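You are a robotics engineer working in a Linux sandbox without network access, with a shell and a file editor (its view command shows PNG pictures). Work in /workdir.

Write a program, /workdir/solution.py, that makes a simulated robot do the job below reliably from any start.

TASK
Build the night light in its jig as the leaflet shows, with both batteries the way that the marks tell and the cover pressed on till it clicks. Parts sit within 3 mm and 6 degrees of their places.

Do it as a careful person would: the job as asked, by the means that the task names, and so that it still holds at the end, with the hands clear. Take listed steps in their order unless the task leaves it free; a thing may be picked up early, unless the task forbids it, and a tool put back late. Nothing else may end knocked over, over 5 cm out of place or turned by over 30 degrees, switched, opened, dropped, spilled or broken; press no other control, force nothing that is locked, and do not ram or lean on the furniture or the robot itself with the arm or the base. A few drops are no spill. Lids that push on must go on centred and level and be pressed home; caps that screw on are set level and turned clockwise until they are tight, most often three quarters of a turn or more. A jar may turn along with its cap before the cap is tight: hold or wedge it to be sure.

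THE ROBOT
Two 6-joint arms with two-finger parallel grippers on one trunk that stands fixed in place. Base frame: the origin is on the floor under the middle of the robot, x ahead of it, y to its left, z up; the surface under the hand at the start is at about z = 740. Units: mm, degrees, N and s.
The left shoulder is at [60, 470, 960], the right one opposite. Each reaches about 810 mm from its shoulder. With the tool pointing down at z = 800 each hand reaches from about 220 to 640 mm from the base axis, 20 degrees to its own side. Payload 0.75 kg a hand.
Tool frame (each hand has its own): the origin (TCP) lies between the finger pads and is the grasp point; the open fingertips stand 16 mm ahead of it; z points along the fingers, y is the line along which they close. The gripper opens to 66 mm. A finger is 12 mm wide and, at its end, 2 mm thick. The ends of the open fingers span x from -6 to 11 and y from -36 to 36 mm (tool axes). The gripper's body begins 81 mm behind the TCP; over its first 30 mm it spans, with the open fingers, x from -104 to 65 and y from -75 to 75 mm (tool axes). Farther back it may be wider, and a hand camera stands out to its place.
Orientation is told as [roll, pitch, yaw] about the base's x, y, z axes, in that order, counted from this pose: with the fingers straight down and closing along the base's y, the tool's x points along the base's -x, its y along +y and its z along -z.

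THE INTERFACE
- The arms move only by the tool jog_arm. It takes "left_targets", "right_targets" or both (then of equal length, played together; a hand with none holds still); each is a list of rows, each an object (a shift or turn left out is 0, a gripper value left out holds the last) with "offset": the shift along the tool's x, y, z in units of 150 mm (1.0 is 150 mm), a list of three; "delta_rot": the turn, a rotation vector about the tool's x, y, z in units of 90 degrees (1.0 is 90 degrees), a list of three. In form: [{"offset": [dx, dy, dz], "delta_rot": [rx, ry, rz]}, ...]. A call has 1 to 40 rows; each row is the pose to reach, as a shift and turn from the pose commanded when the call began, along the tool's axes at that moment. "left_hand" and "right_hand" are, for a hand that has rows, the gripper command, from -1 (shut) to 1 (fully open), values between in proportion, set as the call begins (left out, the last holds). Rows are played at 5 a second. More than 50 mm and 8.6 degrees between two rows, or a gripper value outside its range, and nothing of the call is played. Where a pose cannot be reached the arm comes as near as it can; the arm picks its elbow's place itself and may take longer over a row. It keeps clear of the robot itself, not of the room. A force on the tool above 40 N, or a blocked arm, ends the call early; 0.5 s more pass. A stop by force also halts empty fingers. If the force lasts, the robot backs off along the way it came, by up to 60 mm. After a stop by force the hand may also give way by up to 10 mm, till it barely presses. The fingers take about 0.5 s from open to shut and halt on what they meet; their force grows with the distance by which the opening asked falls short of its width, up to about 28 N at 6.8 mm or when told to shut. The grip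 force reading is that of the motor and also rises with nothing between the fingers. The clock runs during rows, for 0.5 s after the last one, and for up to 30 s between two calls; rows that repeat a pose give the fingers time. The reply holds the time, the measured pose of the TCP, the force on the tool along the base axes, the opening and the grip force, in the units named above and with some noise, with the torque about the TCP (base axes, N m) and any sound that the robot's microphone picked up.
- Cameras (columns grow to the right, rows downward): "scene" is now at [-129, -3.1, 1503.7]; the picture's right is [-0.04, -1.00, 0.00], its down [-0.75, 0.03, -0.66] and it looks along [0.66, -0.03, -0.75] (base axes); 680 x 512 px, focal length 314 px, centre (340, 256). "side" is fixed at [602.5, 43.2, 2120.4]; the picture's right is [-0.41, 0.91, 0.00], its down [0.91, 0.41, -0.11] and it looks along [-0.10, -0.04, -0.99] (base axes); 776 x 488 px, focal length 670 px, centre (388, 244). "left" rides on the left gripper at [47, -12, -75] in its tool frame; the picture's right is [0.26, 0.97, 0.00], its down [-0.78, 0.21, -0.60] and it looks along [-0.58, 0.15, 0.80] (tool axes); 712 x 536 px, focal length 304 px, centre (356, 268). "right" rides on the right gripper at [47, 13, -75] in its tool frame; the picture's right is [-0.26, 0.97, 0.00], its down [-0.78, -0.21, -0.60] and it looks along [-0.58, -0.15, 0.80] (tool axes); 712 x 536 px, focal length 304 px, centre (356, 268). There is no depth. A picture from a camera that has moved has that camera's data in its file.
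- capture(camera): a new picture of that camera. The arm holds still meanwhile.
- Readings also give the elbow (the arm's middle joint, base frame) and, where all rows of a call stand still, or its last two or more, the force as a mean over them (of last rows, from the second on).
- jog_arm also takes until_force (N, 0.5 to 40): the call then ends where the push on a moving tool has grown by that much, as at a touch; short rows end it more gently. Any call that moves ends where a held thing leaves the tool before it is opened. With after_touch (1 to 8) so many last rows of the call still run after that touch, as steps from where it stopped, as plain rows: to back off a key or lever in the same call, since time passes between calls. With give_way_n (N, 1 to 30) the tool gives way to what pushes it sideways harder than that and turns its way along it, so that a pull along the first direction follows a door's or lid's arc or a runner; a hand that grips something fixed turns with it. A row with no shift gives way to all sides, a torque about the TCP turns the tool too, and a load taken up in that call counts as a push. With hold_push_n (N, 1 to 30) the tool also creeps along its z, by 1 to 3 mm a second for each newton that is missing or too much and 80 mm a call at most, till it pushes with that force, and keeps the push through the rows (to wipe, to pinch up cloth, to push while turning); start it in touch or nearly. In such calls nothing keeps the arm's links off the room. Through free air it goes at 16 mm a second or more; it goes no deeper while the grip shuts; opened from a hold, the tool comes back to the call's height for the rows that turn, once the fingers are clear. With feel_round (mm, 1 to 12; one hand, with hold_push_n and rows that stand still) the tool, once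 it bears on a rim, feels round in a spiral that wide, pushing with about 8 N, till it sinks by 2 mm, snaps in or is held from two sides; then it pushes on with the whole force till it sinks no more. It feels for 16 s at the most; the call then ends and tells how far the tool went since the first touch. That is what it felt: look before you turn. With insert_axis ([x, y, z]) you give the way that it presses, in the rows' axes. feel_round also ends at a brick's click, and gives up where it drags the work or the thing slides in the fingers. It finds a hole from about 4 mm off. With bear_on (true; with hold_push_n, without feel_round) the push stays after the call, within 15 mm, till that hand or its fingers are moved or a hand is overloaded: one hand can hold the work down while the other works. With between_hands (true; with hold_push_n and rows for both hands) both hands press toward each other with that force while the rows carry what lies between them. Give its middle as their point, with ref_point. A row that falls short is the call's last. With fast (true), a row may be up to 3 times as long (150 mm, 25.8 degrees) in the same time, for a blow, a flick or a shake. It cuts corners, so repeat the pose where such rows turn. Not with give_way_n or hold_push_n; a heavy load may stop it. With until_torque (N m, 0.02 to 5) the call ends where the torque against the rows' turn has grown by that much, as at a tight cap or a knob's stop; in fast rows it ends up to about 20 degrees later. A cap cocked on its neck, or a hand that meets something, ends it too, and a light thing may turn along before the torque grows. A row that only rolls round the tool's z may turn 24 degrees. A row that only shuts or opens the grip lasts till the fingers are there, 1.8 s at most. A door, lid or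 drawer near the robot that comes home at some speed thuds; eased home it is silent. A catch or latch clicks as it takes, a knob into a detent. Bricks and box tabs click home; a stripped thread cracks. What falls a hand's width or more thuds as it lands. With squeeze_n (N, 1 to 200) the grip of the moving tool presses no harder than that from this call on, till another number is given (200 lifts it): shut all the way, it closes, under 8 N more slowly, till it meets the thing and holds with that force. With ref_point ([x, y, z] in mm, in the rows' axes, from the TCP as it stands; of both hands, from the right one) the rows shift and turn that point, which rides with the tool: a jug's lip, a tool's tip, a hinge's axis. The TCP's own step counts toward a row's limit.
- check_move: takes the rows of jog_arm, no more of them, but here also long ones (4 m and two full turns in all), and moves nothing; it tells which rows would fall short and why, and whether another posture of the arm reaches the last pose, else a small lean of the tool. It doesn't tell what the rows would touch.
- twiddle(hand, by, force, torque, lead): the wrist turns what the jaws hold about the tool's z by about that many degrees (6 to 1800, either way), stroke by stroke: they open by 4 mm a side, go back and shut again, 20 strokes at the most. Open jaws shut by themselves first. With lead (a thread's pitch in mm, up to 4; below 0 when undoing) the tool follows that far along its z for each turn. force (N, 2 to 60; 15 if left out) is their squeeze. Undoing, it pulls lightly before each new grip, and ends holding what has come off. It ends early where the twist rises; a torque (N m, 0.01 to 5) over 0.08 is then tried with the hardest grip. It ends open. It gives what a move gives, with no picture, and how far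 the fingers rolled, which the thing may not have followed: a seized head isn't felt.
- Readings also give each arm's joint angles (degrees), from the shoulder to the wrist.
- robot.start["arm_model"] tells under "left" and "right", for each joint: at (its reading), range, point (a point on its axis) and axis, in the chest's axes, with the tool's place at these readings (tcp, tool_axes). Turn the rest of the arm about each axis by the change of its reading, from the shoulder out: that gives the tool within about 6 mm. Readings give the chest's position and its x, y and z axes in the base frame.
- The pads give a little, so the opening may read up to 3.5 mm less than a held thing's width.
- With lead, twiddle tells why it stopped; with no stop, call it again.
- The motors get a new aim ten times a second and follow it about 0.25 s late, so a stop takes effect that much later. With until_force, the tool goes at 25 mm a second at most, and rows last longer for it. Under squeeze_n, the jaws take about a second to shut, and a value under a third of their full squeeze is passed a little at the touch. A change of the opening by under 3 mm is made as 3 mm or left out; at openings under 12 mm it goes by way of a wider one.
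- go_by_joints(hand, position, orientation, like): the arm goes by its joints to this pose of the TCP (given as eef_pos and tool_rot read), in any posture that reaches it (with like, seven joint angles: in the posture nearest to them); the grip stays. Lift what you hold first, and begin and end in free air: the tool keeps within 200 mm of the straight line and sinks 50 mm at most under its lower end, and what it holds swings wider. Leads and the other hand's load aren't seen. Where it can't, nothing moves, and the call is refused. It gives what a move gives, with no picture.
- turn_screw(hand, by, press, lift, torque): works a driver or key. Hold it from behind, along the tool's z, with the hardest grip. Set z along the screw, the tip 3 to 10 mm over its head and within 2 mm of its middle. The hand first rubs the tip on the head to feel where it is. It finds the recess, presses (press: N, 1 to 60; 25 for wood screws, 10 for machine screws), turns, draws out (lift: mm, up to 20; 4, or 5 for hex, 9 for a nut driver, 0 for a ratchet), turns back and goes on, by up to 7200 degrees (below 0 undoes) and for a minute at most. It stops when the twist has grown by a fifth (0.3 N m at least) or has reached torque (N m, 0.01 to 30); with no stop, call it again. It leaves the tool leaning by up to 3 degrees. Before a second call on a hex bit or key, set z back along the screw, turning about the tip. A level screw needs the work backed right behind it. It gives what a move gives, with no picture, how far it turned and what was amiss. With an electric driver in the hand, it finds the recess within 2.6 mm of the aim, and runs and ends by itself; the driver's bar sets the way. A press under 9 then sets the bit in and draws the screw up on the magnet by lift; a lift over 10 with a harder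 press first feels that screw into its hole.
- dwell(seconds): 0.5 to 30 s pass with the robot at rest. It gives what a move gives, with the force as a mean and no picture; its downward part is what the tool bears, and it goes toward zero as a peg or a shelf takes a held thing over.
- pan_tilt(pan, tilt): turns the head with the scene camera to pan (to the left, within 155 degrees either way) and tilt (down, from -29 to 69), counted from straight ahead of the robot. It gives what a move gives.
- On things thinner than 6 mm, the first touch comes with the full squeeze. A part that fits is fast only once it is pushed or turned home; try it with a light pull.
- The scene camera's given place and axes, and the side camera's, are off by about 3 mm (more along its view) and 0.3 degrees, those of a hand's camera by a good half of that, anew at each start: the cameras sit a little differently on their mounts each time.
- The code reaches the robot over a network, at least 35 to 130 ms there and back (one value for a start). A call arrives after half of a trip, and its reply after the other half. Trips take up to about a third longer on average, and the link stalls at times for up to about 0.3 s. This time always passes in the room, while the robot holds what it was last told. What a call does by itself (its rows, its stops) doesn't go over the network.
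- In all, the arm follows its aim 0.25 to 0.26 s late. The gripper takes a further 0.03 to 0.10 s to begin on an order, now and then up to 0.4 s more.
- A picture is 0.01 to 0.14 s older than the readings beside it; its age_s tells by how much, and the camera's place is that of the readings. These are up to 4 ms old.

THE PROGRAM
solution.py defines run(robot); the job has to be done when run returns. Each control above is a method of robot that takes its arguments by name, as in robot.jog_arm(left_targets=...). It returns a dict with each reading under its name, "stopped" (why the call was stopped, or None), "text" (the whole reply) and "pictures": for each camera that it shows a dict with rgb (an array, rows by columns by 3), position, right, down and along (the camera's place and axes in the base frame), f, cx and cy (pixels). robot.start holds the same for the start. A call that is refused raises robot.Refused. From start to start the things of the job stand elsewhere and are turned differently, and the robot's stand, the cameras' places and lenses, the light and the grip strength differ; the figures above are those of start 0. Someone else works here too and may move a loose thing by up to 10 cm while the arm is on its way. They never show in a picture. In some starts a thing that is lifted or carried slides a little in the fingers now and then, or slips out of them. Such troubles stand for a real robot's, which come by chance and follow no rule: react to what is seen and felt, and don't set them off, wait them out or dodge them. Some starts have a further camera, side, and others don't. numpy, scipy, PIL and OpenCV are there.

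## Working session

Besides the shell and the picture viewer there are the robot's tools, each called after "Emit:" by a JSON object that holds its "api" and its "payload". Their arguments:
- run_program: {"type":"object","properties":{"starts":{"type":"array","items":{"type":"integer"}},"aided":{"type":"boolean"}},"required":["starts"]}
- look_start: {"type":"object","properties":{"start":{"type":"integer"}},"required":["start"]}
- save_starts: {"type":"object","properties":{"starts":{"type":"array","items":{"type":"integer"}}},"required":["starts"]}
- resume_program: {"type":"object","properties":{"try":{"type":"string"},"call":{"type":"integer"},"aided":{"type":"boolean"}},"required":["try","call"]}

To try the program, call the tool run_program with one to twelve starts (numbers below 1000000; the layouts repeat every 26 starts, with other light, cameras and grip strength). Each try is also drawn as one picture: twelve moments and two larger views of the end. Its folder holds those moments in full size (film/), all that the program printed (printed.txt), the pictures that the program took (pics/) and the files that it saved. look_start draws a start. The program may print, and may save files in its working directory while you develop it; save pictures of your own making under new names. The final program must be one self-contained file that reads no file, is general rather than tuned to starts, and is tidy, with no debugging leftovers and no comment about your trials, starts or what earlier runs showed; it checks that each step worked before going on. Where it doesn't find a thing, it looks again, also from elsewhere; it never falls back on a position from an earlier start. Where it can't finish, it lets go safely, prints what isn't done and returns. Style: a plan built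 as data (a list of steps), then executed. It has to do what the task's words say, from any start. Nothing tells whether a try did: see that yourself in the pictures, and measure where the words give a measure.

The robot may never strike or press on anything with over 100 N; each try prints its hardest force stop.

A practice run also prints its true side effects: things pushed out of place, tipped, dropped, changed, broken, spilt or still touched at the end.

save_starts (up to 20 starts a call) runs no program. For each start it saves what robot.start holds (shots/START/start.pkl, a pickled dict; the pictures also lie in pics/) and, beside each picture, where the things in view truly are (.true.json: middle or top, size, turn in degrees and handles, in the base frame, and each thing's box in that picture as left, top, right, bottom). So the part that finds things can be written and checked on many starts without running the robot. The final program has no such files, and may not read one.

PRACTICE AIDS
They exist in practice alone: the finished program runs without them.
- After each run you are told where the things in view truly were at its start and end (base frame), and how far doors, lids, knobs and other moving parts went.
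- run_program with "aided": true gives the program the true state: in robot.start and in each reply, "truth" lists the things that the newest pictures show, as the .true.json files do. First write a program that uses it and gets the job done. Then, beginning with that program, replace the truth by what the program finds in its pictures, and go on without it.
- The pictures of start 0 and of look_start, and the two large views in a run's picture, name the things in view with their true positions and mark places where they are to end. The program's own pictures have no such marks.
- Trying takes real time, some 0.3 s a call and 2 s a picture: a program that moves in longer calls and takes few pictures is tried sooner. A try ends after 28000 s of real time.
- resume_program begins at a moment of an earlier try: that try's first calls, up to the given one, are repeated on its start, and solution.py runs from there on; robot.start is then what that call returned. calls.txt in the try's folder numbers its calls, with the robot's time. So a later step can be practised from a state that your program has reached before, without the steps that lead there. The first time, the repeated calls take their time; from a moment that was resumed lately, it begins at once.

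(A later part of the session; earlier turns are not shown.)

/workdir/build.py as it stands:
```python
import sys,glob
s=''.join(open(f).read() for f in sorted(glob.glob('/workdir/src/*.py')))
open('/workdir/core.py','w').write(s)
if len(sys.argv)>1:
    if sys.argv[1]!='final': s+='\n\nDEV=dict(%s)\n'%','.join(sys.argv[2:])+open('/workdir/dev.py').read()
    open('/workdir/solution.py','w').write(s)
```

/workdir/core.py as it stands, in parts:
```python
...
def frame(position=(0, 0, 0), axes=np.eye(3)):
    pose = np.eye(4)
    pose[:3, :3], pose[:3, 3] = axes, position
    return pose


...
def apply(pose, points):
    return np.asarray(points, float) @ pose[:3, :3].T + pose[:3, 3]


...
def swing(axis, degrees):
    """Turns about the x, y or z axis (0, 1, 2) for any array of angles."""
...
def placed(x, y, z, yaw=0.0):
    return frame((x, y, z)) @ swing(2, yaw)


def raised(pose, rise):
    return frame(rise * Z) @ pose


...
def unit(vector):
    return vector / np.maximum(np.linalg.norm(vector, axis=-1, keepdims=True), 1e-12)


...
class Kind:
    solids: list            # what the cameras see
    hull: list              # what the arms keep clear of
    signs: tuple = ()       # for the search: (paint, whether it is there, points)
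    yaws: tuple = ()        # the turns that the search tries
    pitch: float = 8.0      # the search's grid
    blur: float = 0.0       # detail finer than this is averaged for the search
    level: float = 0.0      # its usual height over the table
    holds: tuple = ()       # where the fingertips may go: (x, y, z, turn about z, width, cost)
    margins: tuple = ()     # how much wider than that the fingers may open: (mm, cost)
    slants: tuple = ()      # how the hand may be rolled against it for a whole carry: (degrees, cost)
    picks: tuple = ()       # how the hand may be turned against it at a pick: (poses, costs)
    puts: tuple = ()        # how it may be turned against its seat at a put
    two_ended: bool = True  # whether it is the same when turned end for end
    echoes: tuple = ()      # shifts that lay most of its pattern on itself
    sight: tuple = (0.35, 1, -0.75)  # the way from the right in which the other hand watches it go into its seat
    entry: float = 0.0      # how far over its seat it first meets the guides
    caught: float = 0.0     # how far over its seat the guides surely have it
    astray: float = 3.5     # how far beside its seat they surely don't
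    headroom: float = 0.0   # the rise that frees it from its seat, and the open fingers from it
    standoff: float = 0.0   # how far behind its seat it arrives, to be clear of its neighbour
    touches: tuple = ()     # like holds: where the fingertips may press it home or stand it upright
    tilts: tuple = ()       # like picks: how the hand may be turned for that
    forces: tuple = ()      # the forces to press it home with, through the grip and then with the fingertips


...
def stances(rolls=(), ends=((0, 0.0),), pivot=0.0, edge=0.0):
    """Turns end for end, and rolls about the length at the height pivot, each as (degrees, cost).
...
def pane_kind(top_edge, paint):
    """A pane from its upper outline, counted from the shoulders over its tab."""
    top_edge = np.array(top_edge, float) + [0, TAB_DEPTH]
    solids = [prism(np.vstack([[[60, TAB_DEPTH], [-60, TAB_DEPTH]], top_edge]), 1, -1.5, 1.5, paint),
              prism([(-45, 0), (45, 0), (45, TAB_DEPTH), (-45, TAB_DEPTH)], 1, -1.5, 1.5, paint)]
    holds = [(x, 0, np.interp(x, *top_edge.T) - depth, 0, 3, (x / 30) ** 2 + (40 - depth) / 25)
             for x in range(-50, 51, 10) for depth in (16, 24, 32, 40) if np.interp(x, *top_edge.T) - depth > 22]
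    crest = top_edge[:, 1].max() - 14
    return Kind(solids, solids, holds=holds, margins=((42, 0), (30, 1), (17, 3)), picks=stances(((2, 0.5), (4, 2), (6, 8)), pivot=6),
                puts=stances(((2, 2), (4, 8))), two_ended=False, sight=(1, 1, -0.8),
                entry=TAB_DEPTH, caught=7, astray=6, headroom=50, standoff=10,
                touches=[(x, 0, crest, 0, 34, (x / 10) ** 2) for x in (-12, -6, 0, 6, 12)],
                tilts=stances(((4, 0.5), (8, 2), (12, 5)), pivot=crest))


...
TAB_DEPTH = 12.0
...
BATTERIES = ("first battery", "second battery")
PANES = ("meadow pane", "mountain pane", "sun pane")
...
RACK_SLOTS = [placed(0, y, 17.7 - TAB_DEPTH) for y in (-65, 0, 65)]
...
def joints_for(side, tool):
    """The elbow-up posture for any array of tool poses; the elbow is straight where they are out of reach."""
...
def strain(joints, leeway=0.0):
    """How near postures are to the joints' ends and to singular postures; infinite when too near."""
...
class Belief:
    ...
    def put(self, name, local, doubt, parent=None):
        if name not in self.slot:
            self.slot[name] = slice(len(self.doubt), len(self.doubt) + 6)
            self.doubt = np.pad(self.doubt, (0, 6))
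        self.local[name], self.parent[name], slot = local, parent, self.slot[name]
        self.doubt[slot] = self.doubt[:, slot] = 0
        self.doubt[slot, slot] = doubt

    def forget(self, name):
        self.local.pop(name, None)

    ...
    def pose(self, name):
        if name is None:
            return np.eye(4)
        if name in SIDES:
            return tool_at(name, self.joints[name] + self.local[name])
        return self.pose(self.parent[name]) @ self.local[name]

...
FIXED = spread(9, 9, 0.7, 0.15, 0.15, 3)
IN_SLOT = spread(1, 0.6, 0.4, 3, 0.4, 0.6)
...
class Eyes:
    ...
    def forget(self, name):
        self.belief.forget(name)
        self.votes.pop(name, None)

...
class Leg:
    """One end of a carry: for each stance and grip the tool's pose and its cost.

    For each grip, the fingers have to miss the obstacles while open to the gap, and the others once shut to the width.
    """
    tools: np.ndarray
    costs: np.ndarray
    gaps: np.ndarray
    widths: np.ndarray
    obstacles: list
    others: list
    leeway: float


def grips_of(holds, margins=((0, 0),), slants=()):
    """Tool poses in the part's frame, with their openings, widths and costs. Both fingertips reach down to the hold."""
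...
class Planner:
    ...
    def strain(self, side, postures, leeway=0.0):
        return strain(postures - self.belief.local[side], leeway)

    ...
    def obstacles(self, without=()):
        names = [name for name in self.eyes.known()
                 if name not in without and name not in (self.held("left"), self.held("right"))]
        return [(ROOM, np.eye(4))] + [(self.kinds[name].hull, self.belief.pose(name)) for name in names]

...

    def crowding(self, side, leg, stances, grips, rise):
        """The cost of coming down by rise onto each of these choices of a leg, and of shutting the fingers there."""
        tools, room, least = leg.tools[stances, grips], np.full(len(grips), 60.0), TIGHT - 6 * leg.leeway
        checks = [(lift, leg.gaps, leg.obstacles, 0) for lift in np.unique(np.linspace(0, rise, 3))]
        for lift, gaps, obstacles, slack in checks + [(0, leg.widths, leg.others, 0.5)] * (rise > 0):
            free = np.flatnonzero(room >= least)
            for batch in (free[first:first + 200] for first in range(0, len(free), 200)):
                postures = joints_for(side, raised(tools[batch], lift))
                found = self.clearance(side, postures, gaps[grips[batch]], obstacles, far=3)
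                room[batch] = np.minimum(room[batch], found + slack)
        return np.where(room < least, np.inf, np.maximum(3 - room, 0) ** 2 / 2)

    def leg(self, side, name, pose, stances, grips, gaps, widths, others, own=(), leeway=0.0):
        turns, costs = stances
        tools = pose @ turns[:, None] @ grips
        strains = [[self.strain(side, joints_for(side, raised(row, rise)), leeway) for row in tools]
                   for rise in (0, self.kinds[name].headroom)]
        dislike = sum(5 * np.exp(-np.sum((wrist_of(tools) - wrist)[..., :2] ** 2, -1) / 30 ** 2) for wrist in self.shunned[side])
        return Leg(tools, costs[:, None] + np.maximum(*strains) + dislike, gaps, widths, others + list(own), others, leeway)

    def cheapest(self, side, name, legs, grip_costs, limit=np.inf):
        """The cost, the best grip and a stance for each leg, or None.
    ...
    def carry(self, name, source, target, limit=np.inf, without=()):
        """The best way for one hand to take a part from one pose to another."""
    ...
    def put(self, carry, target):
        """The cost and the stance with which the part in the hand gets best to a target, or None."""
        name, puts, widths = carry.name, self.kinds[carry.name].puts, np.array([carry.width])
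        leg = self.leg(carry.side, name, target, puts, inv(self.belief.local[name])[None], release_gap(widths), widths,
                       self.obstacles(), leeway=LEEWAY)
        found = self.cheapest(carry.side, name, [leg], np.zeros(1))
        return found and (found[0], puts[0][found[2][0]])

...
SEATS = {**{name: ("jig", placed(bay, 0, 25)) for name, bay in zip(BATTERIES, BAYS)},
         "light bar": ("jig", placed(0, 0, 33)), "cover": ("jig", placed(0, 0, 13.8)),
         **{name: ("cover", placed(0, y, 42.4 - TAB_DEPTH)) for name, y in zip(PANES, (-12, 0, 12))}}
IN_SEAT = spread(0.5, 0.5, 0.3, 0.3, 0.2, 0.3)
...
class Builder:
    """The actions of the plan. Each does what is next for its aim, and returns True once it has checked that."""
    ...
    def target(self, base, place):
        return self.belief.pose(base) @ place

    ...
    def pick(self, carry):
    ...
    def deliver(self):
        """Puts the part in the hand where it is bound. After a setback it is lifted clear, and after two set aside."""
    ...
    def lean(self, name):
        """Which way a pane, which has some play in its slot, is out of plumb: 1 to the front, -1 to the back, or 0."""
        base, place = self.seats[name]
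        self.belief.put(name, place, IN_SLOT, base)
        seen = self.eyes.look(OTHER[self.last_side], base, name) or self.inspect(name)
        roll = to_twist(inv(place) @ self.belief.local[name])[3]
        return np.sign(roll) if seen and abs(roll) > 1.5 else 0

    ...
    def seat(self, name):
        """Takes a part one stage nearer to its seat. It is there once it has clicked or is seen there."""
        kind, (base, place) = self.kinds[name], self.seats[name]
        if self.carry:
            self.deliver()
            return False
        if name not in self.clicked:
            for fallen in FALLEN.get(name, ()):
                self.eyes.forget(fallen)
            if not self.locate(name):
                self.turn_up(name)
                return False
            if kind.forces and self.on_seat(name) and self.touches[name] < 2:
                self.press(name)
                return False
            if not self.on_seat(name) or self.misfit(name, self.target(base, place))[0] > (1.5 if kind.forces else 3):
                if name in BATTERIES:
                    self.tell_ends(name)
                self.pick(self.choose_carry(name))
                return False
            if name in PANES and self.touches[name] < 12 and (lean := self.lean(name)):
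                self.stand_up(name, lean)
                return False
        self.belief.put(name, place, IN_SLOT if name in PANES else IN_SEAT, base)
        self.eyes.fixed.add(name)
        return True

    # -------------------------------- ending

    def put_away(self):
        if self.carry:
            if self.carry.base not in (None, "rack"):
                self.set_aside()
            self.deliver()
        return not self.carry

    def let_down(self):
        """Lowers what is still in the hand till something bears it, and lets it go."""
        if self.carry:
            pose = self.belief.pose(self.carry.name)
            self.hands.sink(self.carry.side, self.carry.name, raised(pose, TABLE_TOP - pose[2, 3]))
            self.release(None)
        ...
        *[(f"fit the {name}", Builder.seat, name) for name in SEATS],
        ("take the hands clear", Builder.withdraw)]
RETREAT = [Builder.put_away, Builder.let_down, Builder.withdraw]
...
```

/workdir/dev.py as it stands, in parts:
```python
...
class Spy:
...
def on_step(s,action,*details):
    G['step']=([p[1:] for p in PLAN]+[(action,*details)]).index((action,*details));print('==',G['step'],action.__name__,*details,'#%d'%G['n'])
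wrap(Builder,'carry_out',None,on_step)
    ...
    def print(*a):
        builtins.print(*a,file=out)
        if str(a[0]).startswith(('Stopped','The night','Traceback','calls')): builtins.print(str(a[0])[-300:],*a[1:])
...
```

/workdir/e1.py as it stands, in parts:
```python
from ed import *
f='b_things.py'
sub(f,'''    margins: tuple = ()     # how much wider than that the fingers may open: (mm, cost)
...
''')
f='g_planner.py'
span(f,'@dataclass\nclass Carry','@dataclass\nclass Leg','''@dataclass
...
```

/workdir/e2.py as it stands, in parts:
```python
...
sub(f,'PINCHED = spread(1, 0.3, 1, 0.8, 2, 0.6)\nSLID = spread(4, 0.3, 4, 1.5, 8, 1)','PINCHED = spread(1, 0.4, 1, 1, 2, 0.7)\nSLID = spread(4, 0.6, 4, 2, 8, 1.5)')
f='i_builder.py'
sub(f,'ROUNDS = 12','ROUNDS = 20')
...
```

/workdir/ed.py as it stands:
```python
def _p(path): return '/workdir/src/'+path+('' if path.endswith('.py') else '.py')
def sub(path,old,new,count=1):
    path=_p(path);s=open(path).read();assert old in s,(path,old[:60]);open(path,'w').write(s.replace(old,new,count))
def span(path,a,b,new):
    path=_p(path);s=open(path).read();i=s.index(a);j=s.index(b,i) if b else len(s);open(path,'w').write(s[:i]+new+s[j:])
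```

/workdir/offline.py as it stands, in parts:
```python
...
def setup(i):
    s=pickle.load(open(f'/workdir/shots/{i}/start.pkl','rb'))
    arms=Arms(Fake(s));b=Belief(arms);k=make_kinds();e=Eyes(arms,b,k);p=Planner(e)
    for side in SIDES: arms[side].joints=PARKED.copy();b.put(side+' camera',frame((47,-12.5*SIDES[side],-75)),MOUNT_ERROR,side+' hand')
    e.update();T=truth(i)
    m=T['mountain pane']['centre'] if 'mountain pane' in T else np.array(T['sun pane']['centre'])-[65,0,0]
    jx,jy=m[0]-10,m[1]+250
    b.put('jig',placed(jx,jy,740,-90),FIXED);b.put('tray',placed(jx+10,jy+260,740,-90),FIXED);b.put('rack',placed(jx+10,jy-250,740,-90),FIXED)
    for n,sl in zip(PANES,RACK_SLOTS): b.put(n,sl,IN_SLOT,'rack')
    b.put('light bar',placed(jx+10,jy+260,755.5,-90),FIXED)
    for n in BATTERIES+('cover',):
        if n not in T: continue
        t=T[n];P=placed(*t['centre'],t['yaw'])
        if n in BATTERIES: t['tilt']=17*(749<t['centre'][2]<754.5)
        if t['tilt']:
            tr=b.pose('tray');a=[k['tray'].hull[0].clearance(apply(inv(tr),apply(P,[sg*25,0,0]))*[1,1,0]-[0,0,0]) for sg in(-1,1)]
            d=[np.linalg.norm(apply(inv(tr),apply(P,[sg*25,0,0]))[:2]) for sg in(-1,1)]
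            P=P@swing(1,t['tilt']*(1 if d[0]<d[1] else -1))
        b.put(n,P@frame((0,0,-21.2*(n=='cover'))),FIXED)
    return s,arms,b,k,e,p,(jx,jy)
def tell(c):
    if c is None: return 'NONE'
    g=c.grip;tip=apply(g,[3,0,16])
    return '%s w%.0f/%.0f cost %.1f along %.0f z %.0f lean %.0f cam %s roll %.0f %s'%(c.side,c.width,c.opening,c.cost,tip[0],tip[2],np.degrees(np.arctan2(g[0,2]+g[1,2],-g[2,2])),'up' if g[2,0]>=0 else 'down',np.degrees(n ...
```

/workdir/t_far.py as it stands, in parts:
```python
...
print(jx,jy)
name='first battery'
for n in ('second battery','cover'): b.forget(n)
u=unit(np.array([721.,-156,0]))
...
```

```bash
cd /workdir && python - <<'P'
from ed import *
sub('b_things','''    headroom: float = 0.0 ''','''    berth: float = 3.0      # how far the fingers had best keep from its neighbours
    headroom: float = 0.0 ''')
sub('b_things','entry=TAB_DEPTH, caught=7, astray=6, headroom=50, standoff=10,','entry=TAB_DEPTH, caught=7, astray=6, berth=9, headroom=50, standoff=10,')
sub('g_planner','''    def crowding(self, side, leg, stances, grips, rise):''','''    def crowding(self, side, leg, stances, grips, rise):''')
sub('g_planner','''    others: list
    leeway: float
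''','''    others: list
    berth: float
    leeway: float
''')
sub('g_planner','obstacles, far=3)','obstacles, far=leg.berth)')
sub('g_planner','np.maximum(3 - room, 0) ** 2 / 2)','4.5 * np.maximum(1 - room / leg.berth, 0) ** 2)')
sub('g_planner','''        turns, costs = stances
        tools = pose @ turns[:, None] @ grips
        strains = [[self.strain(side, joints_for(side, raised(row, rise)), leeway) for row in tools]
                   for rise in (0, self.kinds[name].headroom)]
''','''        kind, (turns, costs) = self.kinds[name], stances
        tools = pose @ turns[:, None] @ grips
        strains = [[self.strain(side, joints_for(side, raised(row, rise)), leeway) for row in tools] for rise in (0, kind.headroom)]
''')
sub('g_planner','''        return Leg(tools, costs[:, None] + np.maximum(*strains) + dislike, gaps, widths, others + list(own), others, leeway)''',
'''        costs = costs[:, None] + np.maximum(*strains) + dislike
        return Leg(tools, costs, gaps, widths, others + list(own), others, kind.berth, leeway)''')
P
python build.py; cat > t_panes.py <<'P'
from offline import *
import sys
for i in (1011,1001,1006+14,1008+14,1013+14):
  s,arms,b,k,e,p,(jx,jy)=setup(i)
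  for n in BATTERIES+('light bar',): b.forget(n)
  b.put('cover',SEATS['cover'][1],IN_SEAT,'jig');print(i,jx,jy)
  for n in PANES:
    out=[]
    for berth in (3,9):
        k[n].berth=berth
        T=b.pose('cover')@SEATS[n][1];c=p.carry(n,b.pose(n),T);out.append(tell(c))
    print('  ',n[:4],' || '.join(out))
    b.put(n,SEATS[n][1],IN_SLOT,'cover')
  for roll in (4.3,-4.3):
    b.put('mountain pane',SEATS['mountain pane'][1]@frame(6*Z)@swing(0,roll)@frame(-6*Z),IN_SLOT,'cover')
    print('   back',roll,tell(p.carry('sun pane',b.pose('sun pane'),b.pose('rack')@RACK_SLOTS[2])))
P
python t_panes.py
```

```text
1011 540.0 0.0
   mead right w3/45 cost 1.1 along 8 z 30 lean -36 cam up roll 0  || right w3/45 cost 1.5 along 8 z 30 lean -36 cam up roll 0 
   moun right w3/45 cost 1.5 along 7 z 66 lean -42 cam up roll 0  || right w3/45 cost 2.2 along -3 z 78 lean -48 cam up roll 0 
   sun  right w3/45 cost 1.7 along 17 z 96 lean -48 cam up roll 0  || right w3/45 cost 1.9 along 7 z 107 lean -54 cam up roll 0 
   back 4.3 right w3/45 cost 1.9 along 7 z 107 lean -54 cam up roll 0 
   back -4.3 right w3/45 cost 1.9 along 7 z 107 lean -54 cam up roll 0 
1001 540.0 50.0
   mead right w3/45 cost 2.1 along 17 z 30 lean -48 cam up roll 0  || right w3/45 cost 2.3 along 17 z 38 lean -48 cam up roll 0 
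   moun right w3/45 cost 2.5 along 7 z 67 lean -60 cam up roll 0  || right w3/45 cost 3.1 along 7 z 75 lean -60 cam up roll 0 
   sun  right w3/45 cost 2.9 along 17 z 97 lean -60 cam up roll 0  || right w3/45 cost 3.1 along 16 z 105 lean -66 cam up roll 0 
   back 4.3 right w3/45 cost 3.0 along 16 z 105 lean -66 cam up roll 0 
   back -4.3 right w3/45 cost 3.0 along 16 z 105 lean -66 cam up roll 0 
1020 590.0 0.0
   mead right w3/45 cost 4.9 along 27 z 44 lean -48 cam up roll 0  || right w3/45 cost 4.9 along 27 z 44 lean -48 cam up roll 0 
   moun right w3/45 cost 6.3 along 37 z 59 lean -54 cam up roll 0  || right w3/45 cost 6.4 along 17 z 76 lean -60 cam up roll 0 
   sun  right w3/45 cost 13.3 along 27 z 116 lean -60 cam up roll 4  || right w3/45 cost 13.3 along 27 z 116 lean -60 cam up roll 4 
   back 4.3 right w3/45 cost 16.9 along 37 z 109 lean -54 cam up roll 4 
   back -4.3 right w3/45 cost 16.9 along 37 z 109 lean -54 cam up roll 4 
1022 590.0 -50.0
   mead right w3/45 cost 1.6 along 7 z 31 lean -48 cam up roll 0  || right w3/45 cost 1.7 along 17 z 29 lean -42 cam up roll 0 
   moun right w3/45 cost 2.1 along 7 z 67 lean -54 cam up roll 0  || right w3/45 cost 2.9 along 7 z 75 lean -54 cam up roll 0 
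   sun  right w3/45 cost 7.9 along 17 z 105 lean -54 cam up roll 4  || right w3/45 cost 7.9 along 17 z 105 lean -54 cam up roll 4 
   back 4.3 right w3/45 cost 13.0 along 17 z 105 lean -54 cam up roll 2 
   back -4.3 right w3/45 cost 13.0 along 27 z 92 lean -48 cam up roll 2 
1027 540.0 50.0
   mead right w3/45 cost 2.1 along 17 z 30 lean -48 cam up roll 0  || right w3/45 cost 2.3 along 17 z 38 lean -48 cam up roll 0 
   moun right w3/45 cost 2.5 along 7 z 67 lean -60 cam up roll 0  || right w3/45 cost 3.1 along 7 z 75 lean -60 cam up roll 0 
   sun  right w3/45 cost 2.9 along 17 z 97 lean -60 cam up roll 0  || right w3/45 cost 3.1 along 16 z 105 lean -66 cam up roll 0 
   back 4.3 right w3/45 cost 3.0 along 16 z 105 lean -66 cam up roll 0 
   back -4.3 right w3/45 cost 3.0 along 16 z 105 lean -66 cam up roll 0 
```

```bash
cd /workdir && python - <<'P'
from ed import *
sub('i_builder','''        if name not in self.clicked:
            for fallen''','''        if name not in self.clicked | self.eyes.fixed:
            for fallen''')
sub('i_builder','''        self.eyes.fixed.add(name)
        return True

''','''        self.eyes.fixed.add(name)
        return True

    def make_room(self, name, behind):
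        """If a pane has come to lean, takes the one behind it back to the rack, so that both are fitted anew."""
        slot = self.eyes.slots[behind]
        if self.carry:
            self.deliver()
            return False
        if self.belief.parent[behind] == "rack" or not self.lean(name):
            return True
        self.eyes.fixed -= {name, behind}
        if carry := self.planner.carry(behind, self.belief.pose(behind), self.target("rack", slot)):
            self.pick(replace(carry, base="rack", place=slot))
        return not carry

''')
sub('i_builder','''        ("take the hands clear", Builder.withdraw)]''','''        ("check that the mountain pane still stands upright", Builder.make_room, *PANES[1:]),
        *[(f"make sure of the {name}", Builder.seat, name) for name in PANES[1:]],
        ("take the hands clear", Builder.withdraw)]''')
P
sed -i "s/G\['step'\]=(\[p\[1:\] for p in PLAN\]+\[(action,\*details)\]).index((action,\*details))/G['step']=next((i for i,p in enumerate(PLAN) if p[1:]==(action,*details) and i>G.get('step',-1)),len(PLAN))/" dev.py; grep -n "G\['step'\]=" dev.py; python build.py dev "resume=('051_start146',110)" step=10
```

```text
76:    G['step']=next((i for i,p in enumerate(PLAN) if p[1:]==(action,*details) and i>G.get('step',-1)),len(PLAN));print('==',G['step'],action.__name__,*details,'#%d'%G['n'])
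```

Emit:
{"api": "resume_program", "payload": {"try": "051_start146", "call": 302, "aided": true}}

```text
start 146: the program ran to its end; ended at 648 s after 103 calls; force stops 0; side effects: none; picture: runs/052_start146/film.png
truly, at the start (base frame, mm): light bar middle [550.0, 310.0, 759.0], turned -90.0 degrees; meadow pane middle [485.0, -200.0, 776.0], turned -90.0 degrees; mountain pane middle [550.0, -200.0, 795.0], turned -90.0 degrees; sun pane middle [615.0, -200.0, 814.0], turned -90.0 degrees; battery middle [620.0, 245.0, 755.0], turned -6.0 degrees; battery middle [736.0, 304.0, 747.0], turned 103.0 degrees; wooden cover middle [335.0, 29.0, 761.0], turned -67.0 degrees; night light chassis middle [540.0, 50.0, 764.0], turned -90.0 degrees
truly, at the end (base frame, mm): light bar middle [540.0, 50.0, 777.0], turned -91.0 degrees; meadow pane middle [528.0, 50.0, 815.0], turned -90.0 degrees; mountain pane middle [540.0, 50.0, 834.0], turned -90.0 degrees; sun pane middle [552.0, 51.0, 852.0], turned -90.0 degrees; battery middle [540.0, 21.0, 765.0], turned -90.0 degrees; battery middle [540.0, 79.0, 765.0], turned -90.0 degrees; wooden cover middle [540.0, 50.0, 775.0], turned 90.0 degrees
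The night light is built.
calls 405 pictures 43 real 221 cpu 10 MB 182
```

```bash
cd /workdir && ./sm.sh 052; grep '^==\|leans\|plan\|^ - \|TROUBLE' runs/052_start146/dev.txt | cut -c1-150; sed -n '/def seat/,/def put_away/p' src/i_builder.py
```

```text
052_start146 [moun] UP [sun] R3. [withdraw] | OK 
== 0 seat sun pane #302
 - locate #302
   ~leans [-0.3  0.1  0.  -0.1  0.1 -0.2]
== 1 make_room mountain pane sun pane #305
   leans [ 0.1 -0.   0.1 -3.8 -0.1 -0. ]
 - pick #306
   gap 2.0 F 33.5 off plan [ 4.9 -0.  -2.3 -0.   0.1  0. ]
 - insert #319
 - release #334
== 2 seat mountain pane #336
 - locate #336
   leans [-0.3 -0.   0.1 -4.3 -0.1 -0.3]
 - stand_up #345
 - locate #359
   ~leans [ 0.2 -0.  -0.  -0.4 -0.1 -0.4]
== 3 seat sun pane #367
 - locate #367
   plan sun pane right w3/45 cost 3.0 along 6 z 108 lean -66 cam up roll 0  (0 s)
 - pick #369
   gap 2.0 F 33.4 off plan [-0.8  0.   0.1  0.  -0.4  0. ]
 - insert #382
 - release #398
 - locate #400
   ~leans [-0.6  0.2 -0.2 -0.2  0.  -0. ]
== 4 withdraw #403
    def seat(self, name):
        """Takes a part one stage nearer to its seat. It is there once it has clicked or is seen there."""
        kind, (base, place) = self.kinds[name], self.seats[name]
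        if self.carry:
            self.deliver()
            return False
        if name not in self.clicked | self.eyes.fixed:
            for fallen in FALLEN.get(name, ()):
                self.eyes.forget(fallen)
            if not self.locate(name):
                self.turn_up(name)
                return False
            if kind.forces and self.on_seat(name) and self.touches[name] < 2:
                self.press(name)
                return False
            if not self.on_seat(name) or self.misfit(name, self.target(base, place))[0] > (1.5 if kind.forces else 3):
                if name in BATTERIES:
                    self.tell_ends(name)
                self.pick(self.choose_carry(name))
                return False
            if name in PANES and self.touches[name] < 12 and (lean := self.lean(name)):
                self.stand_up(name, lean)
                return False
        self.belief.put(name, place, IN_SLOT if name in PANES else IN_SEAT, base)
        self.eyes.fixed.add(name)
        return True

    def make_room(self, name, behind):
        """If a pane has come to lean, takes the one behind it back to the rack, so that both are fitted anew."""
        slot = self.eyes.slots[behind]
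        if self.carry:
            self.deliver()
            return False
        if self.belief.parent[behind] == "rack" or not self.lean(name):
            return True
        self.eyes.fixed -= {name, behind}
        if carry := self.planner.carry(behind, self.belief.pose(behind), self.target("rack", slot)):
            self.pick(replace(carry, base="rack", place=slot))
        return not carry

    # -------------------------------- ending

    def put_away(self):
```

```bash
cd /workdir && python build.py && cat > t_far3.py <<'P'
from offline import *
s,arms,b,k,e,p,(jx,jy)=setup(1011)
name='first battery'
for n in ('second battery','cover'): b.forget(n)
u=unit(np.array([721.,-156,0]))
kind=k[name]
holds=[(x,0,z,yaw,w,abs(yaw)/10+c) for x in(-19,-14,14,19) for z,c in((-4,0),(-1.5,2)) for yaw,w in((0,30),(25,38),(-25,38),(45,48),(-45,48),(55,56),(-55,56))]
holds+=[(0,y,z,yaw,66,3+c) for y in (-4,0,4) for z,c in((-4,0),(-1.5,2)) for yaw in(70,80,90,100,110)]
grips,gaps,_,costs=grips_of(holds,slants=((6,0.5),(12,2),(18,5)))
print(len(grips))
for leeway in (0,0.25):
 for a in range(-90,1,15):
    last=None
    for r in range(720,770,4):
        P=placed(*(np.array([60,470,747])+r*u),-12+a);b.put(name,P,FIXED)
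        leg=p.leg('left',name,P,stances(),grips,gaps,gaps,p.obstacles(),leeway=leeway)
        f=p.cheapest('left',name,[leg],costs)
        if not f: break
        g=grips[f[1]]
        last=(r,round(f[0]),apply(g,[3,0,16]),gaps[f[1]],np.round(g[:3,1],2),np.round(joints_for('left',P@g)))
    print(leeway,a,last)
P
python t_far3.py
```

```text
30100
0 -90 (736, 33, array([ 0. , -1. ,  2.2]), np.int64(66), array([-1.,  0.,  0.]), array([12., 68., 45., -1., 19.,  1.]))
0 -75 (732, 23, array([ 1. , -1.2,  2.2]), np.int64(66), array([-0.9,  0.3,  0. ]), array([ 11.,  68.,  47.,  14.,  18., -18.]))
0 -60 (740, 34, array([-17.3,   2.4,   2.2]), np.int64(56), array([-0.8,  0.6,  0. ]), array([  9.,  68.,  45.,  17.,  20., -21.]))
0 -45 (744, 30, array([-16.9,   2.1,   2.2]), np.int64(48), array([-0.7,  0.7,  0. ]), array([11., 68., 46.,  3., 18., -3.]))
0 -30 (744, 21, array([-16.3,   1.3,   2.2]), np.int64(38), array([-0.4,  0.9,  0. ]), array([ 10.,  67.,  47.,  17.,  19., -21.]))
0 -15 (748, 29, array([-15.8,   0. ,   2.5]), np.int64(30), array([0., 1., 0.]), array([  7.,  68.,  49.,  57.,  19., -68.]))
0 0 (748, 24, array([-16. ,   0.4,   0.6]), np.int64(30), array([ 0. ,  1. , -0.1]), array([ 11.,  68.,  46.,  16.,  18., -12.]))
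0.25 -90 (744, 67, array([ 0.6, -0.8,  2.5]), np.int64(66), array([-1. ,  0.2,  0. ]), array([  9.,  70.,  45.,  42.,  15., -49.]))
0.25 -75 (748, 88, array([ 0.6, -0.8,  2.5]), np.int64(66), array([-1. ,  0.2,  0. ]), array([ 14.,  70.,  44., -26.,  13.,  29.]))
0.25 -60 (752, 76, array([-17.1,   2.7,   2.5]), np.int64(56), array([-0.8,  0.6,  0. ]), array([  9.,  70.,  45.,  30.,  13., -34.]))
0.25 -45 (756, 95, array([-17.1,   2.7,   2.5]), np.int64(56), array([-0.8,  0.6,  0. ]), array([ 14.,  71.,  44., -39.,  15.,  45.]))
0.25 -30 (760, 82, array([-16.1,   1.4,   2.5]), np.int64(38), array([-0.4,  0.9,  0. ]), array([ 10.,  70.,  44.,  27.,  13., -31.]))
0.25 -15 (760, 84, array([-16.1,   1.4,   2.5]), np.int64(38), array([-0.4,  0.9,  0. ]), array([ 15.,  70.,  44., -41.,  16.,  48.]))
0.25 0 (756, 69, array([-16. ,   0. ,   2.2]), np.int64(30), array([0., 1., 0.]), array([12., 70., 41., -1., 21.,  1.]))
```

```bash
cd /workdir && ls && wc -l src/*.py && cat build.py && cat sm.sh
```

```text
an11.py
an11b.py
an14.py
an4.py
an_f.py
an_g.py
an_h.py
an_n.py
an_s.py
an_t.py
base.py
build.py
core.py
dev.py
e1.py
e2.py
ed.py
ends.pkl
exp.py
lg.py
mont.py
offline.py
old
ov.py
pics
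plot.py
rd.py
runs
sh.sh
shots
sm.sh
solution.py
src
srch.pkl
start0
sur.pkl
sur2.pkl
t1.py
t2.py
t3.py
t_all.sh
t_caught.py
t_dbg.py
t_e2.py
t_ends.py
t_fall.py
t_fall2.py
t_far.py
t_far2.py
t_far3.py
t_g.py
t_h.py
t_hunt.py
t_leaf.py
t_lean.py
t_lean2.py
t_lean3.py
t_lean4.py
t_lean5.py
t_moved.py
t_mt.py
t_ns.py
t_panes.py
t_plan.py
t_r.py
t_s2.py
t_s3.py
t_s4.py
t_s5.py
t_s6.py
t_share.py
t_sun.py
t_sun2.py
t_sur.py
t_u.py
t_u2.py
t_u3.py
t_u4.py
t_u5.py
t_u6.py
t_up.py
t_v.py
t_w2.py
t_white.py
t_yaw.py
tv.pkl
v
view_starts.py
vis.py
   192 src/a_geom.py
   216 src/b_things.py
   197 src/c_vision.py
   227 src/d_arms.py
   101 src/e_belief.py
   280 src/f_eyes.py
   290 src/g_planner.py
    90 src/h_hands.py
   490 src/i_builder.py
  2083 total
import sys,glob
s=''.join(open(f).read() for f in sorted(glob.glob('/workdir/src/*.py')))
open('/workdir/core.py','w').write(s)
if len(sys.argv)>1:
    if sys.argv[1]!='final': s+='\n\nDEV=dict(%s)\n'%','.join(sys.argv[2:])+open('/workdir/dev.py').read()
    open('/workdir/solution.py','w').write(s)
#!/bin/bash
# compact summary of a run: ./sm.sh 019
for d in runs/$1*; do python - $d <<'P'
import sys,re
d=sys.argv[1];out=[];cur=''
for l in open(d+'/dev.txt'):
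    l=re.sub(' +',' ',l.strip())
    if l.startswith('=='):
        if cur.strip() and ' ' in cur.strip(): out.append(cur)
        w=l.split();cur='['+(w[3][:4] if w[2]=='seat' else w[2])+']'
    elif l.startswith('plan'):
        m=re.search(r'(left|right) w(\d+)/\d+ cost ([\d.]+).*roll (\S+)',l);cur+=' %s%s'%(m[1][0].upper(),m[3].split('.')[0])+('e' if m[2]=='50' else '')+('r'+m[4] if m[4] not in('0','-0') else '')+('>rest' if 'REST' in l else '')
    elif l.startswith('peck'): cur+='.'
    elif l.startswith('pushed'): cur+=' push+' if 'True' in l else ' push-'
    elif l.startswith('TROUBLE'): cur+=' {%s}'%l[8:90]
    elif l.startswith('!#') and 'snap' not in l: cur+=' <%s>'%l[:110]
    elif l.startswith('- stand_up'): cur+=' UP'
    elif l.startswith('- set_aside'): cur+=' ASIDE'
    elif l.startswith('search'): cur+=' srch(%s)'%' '.join(l.split()[1:-3] if 'True' in l else l.split()[1:])
    elif l.startswith('survey') and 'MISSING' in l: cur+=' MISSING(%s)'%','.join(x.split()[-2] for x in l.split(';') if 'MISSING' in x)
    elif l.startswith(('Stopped','The night','calls','Traceback')) or 'Error' in l: cur+=' | '+l[:70]
s=" ".join(out+[cur]);s=re.sub(r"(srch\(\d+ [a-z ]* False\) ?)+",lambda m:"s%d "%m[0].count("srch"),s);print(d[5:],s.replace("The night light is built.","OK").split("| calls")[0])
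P
done
```

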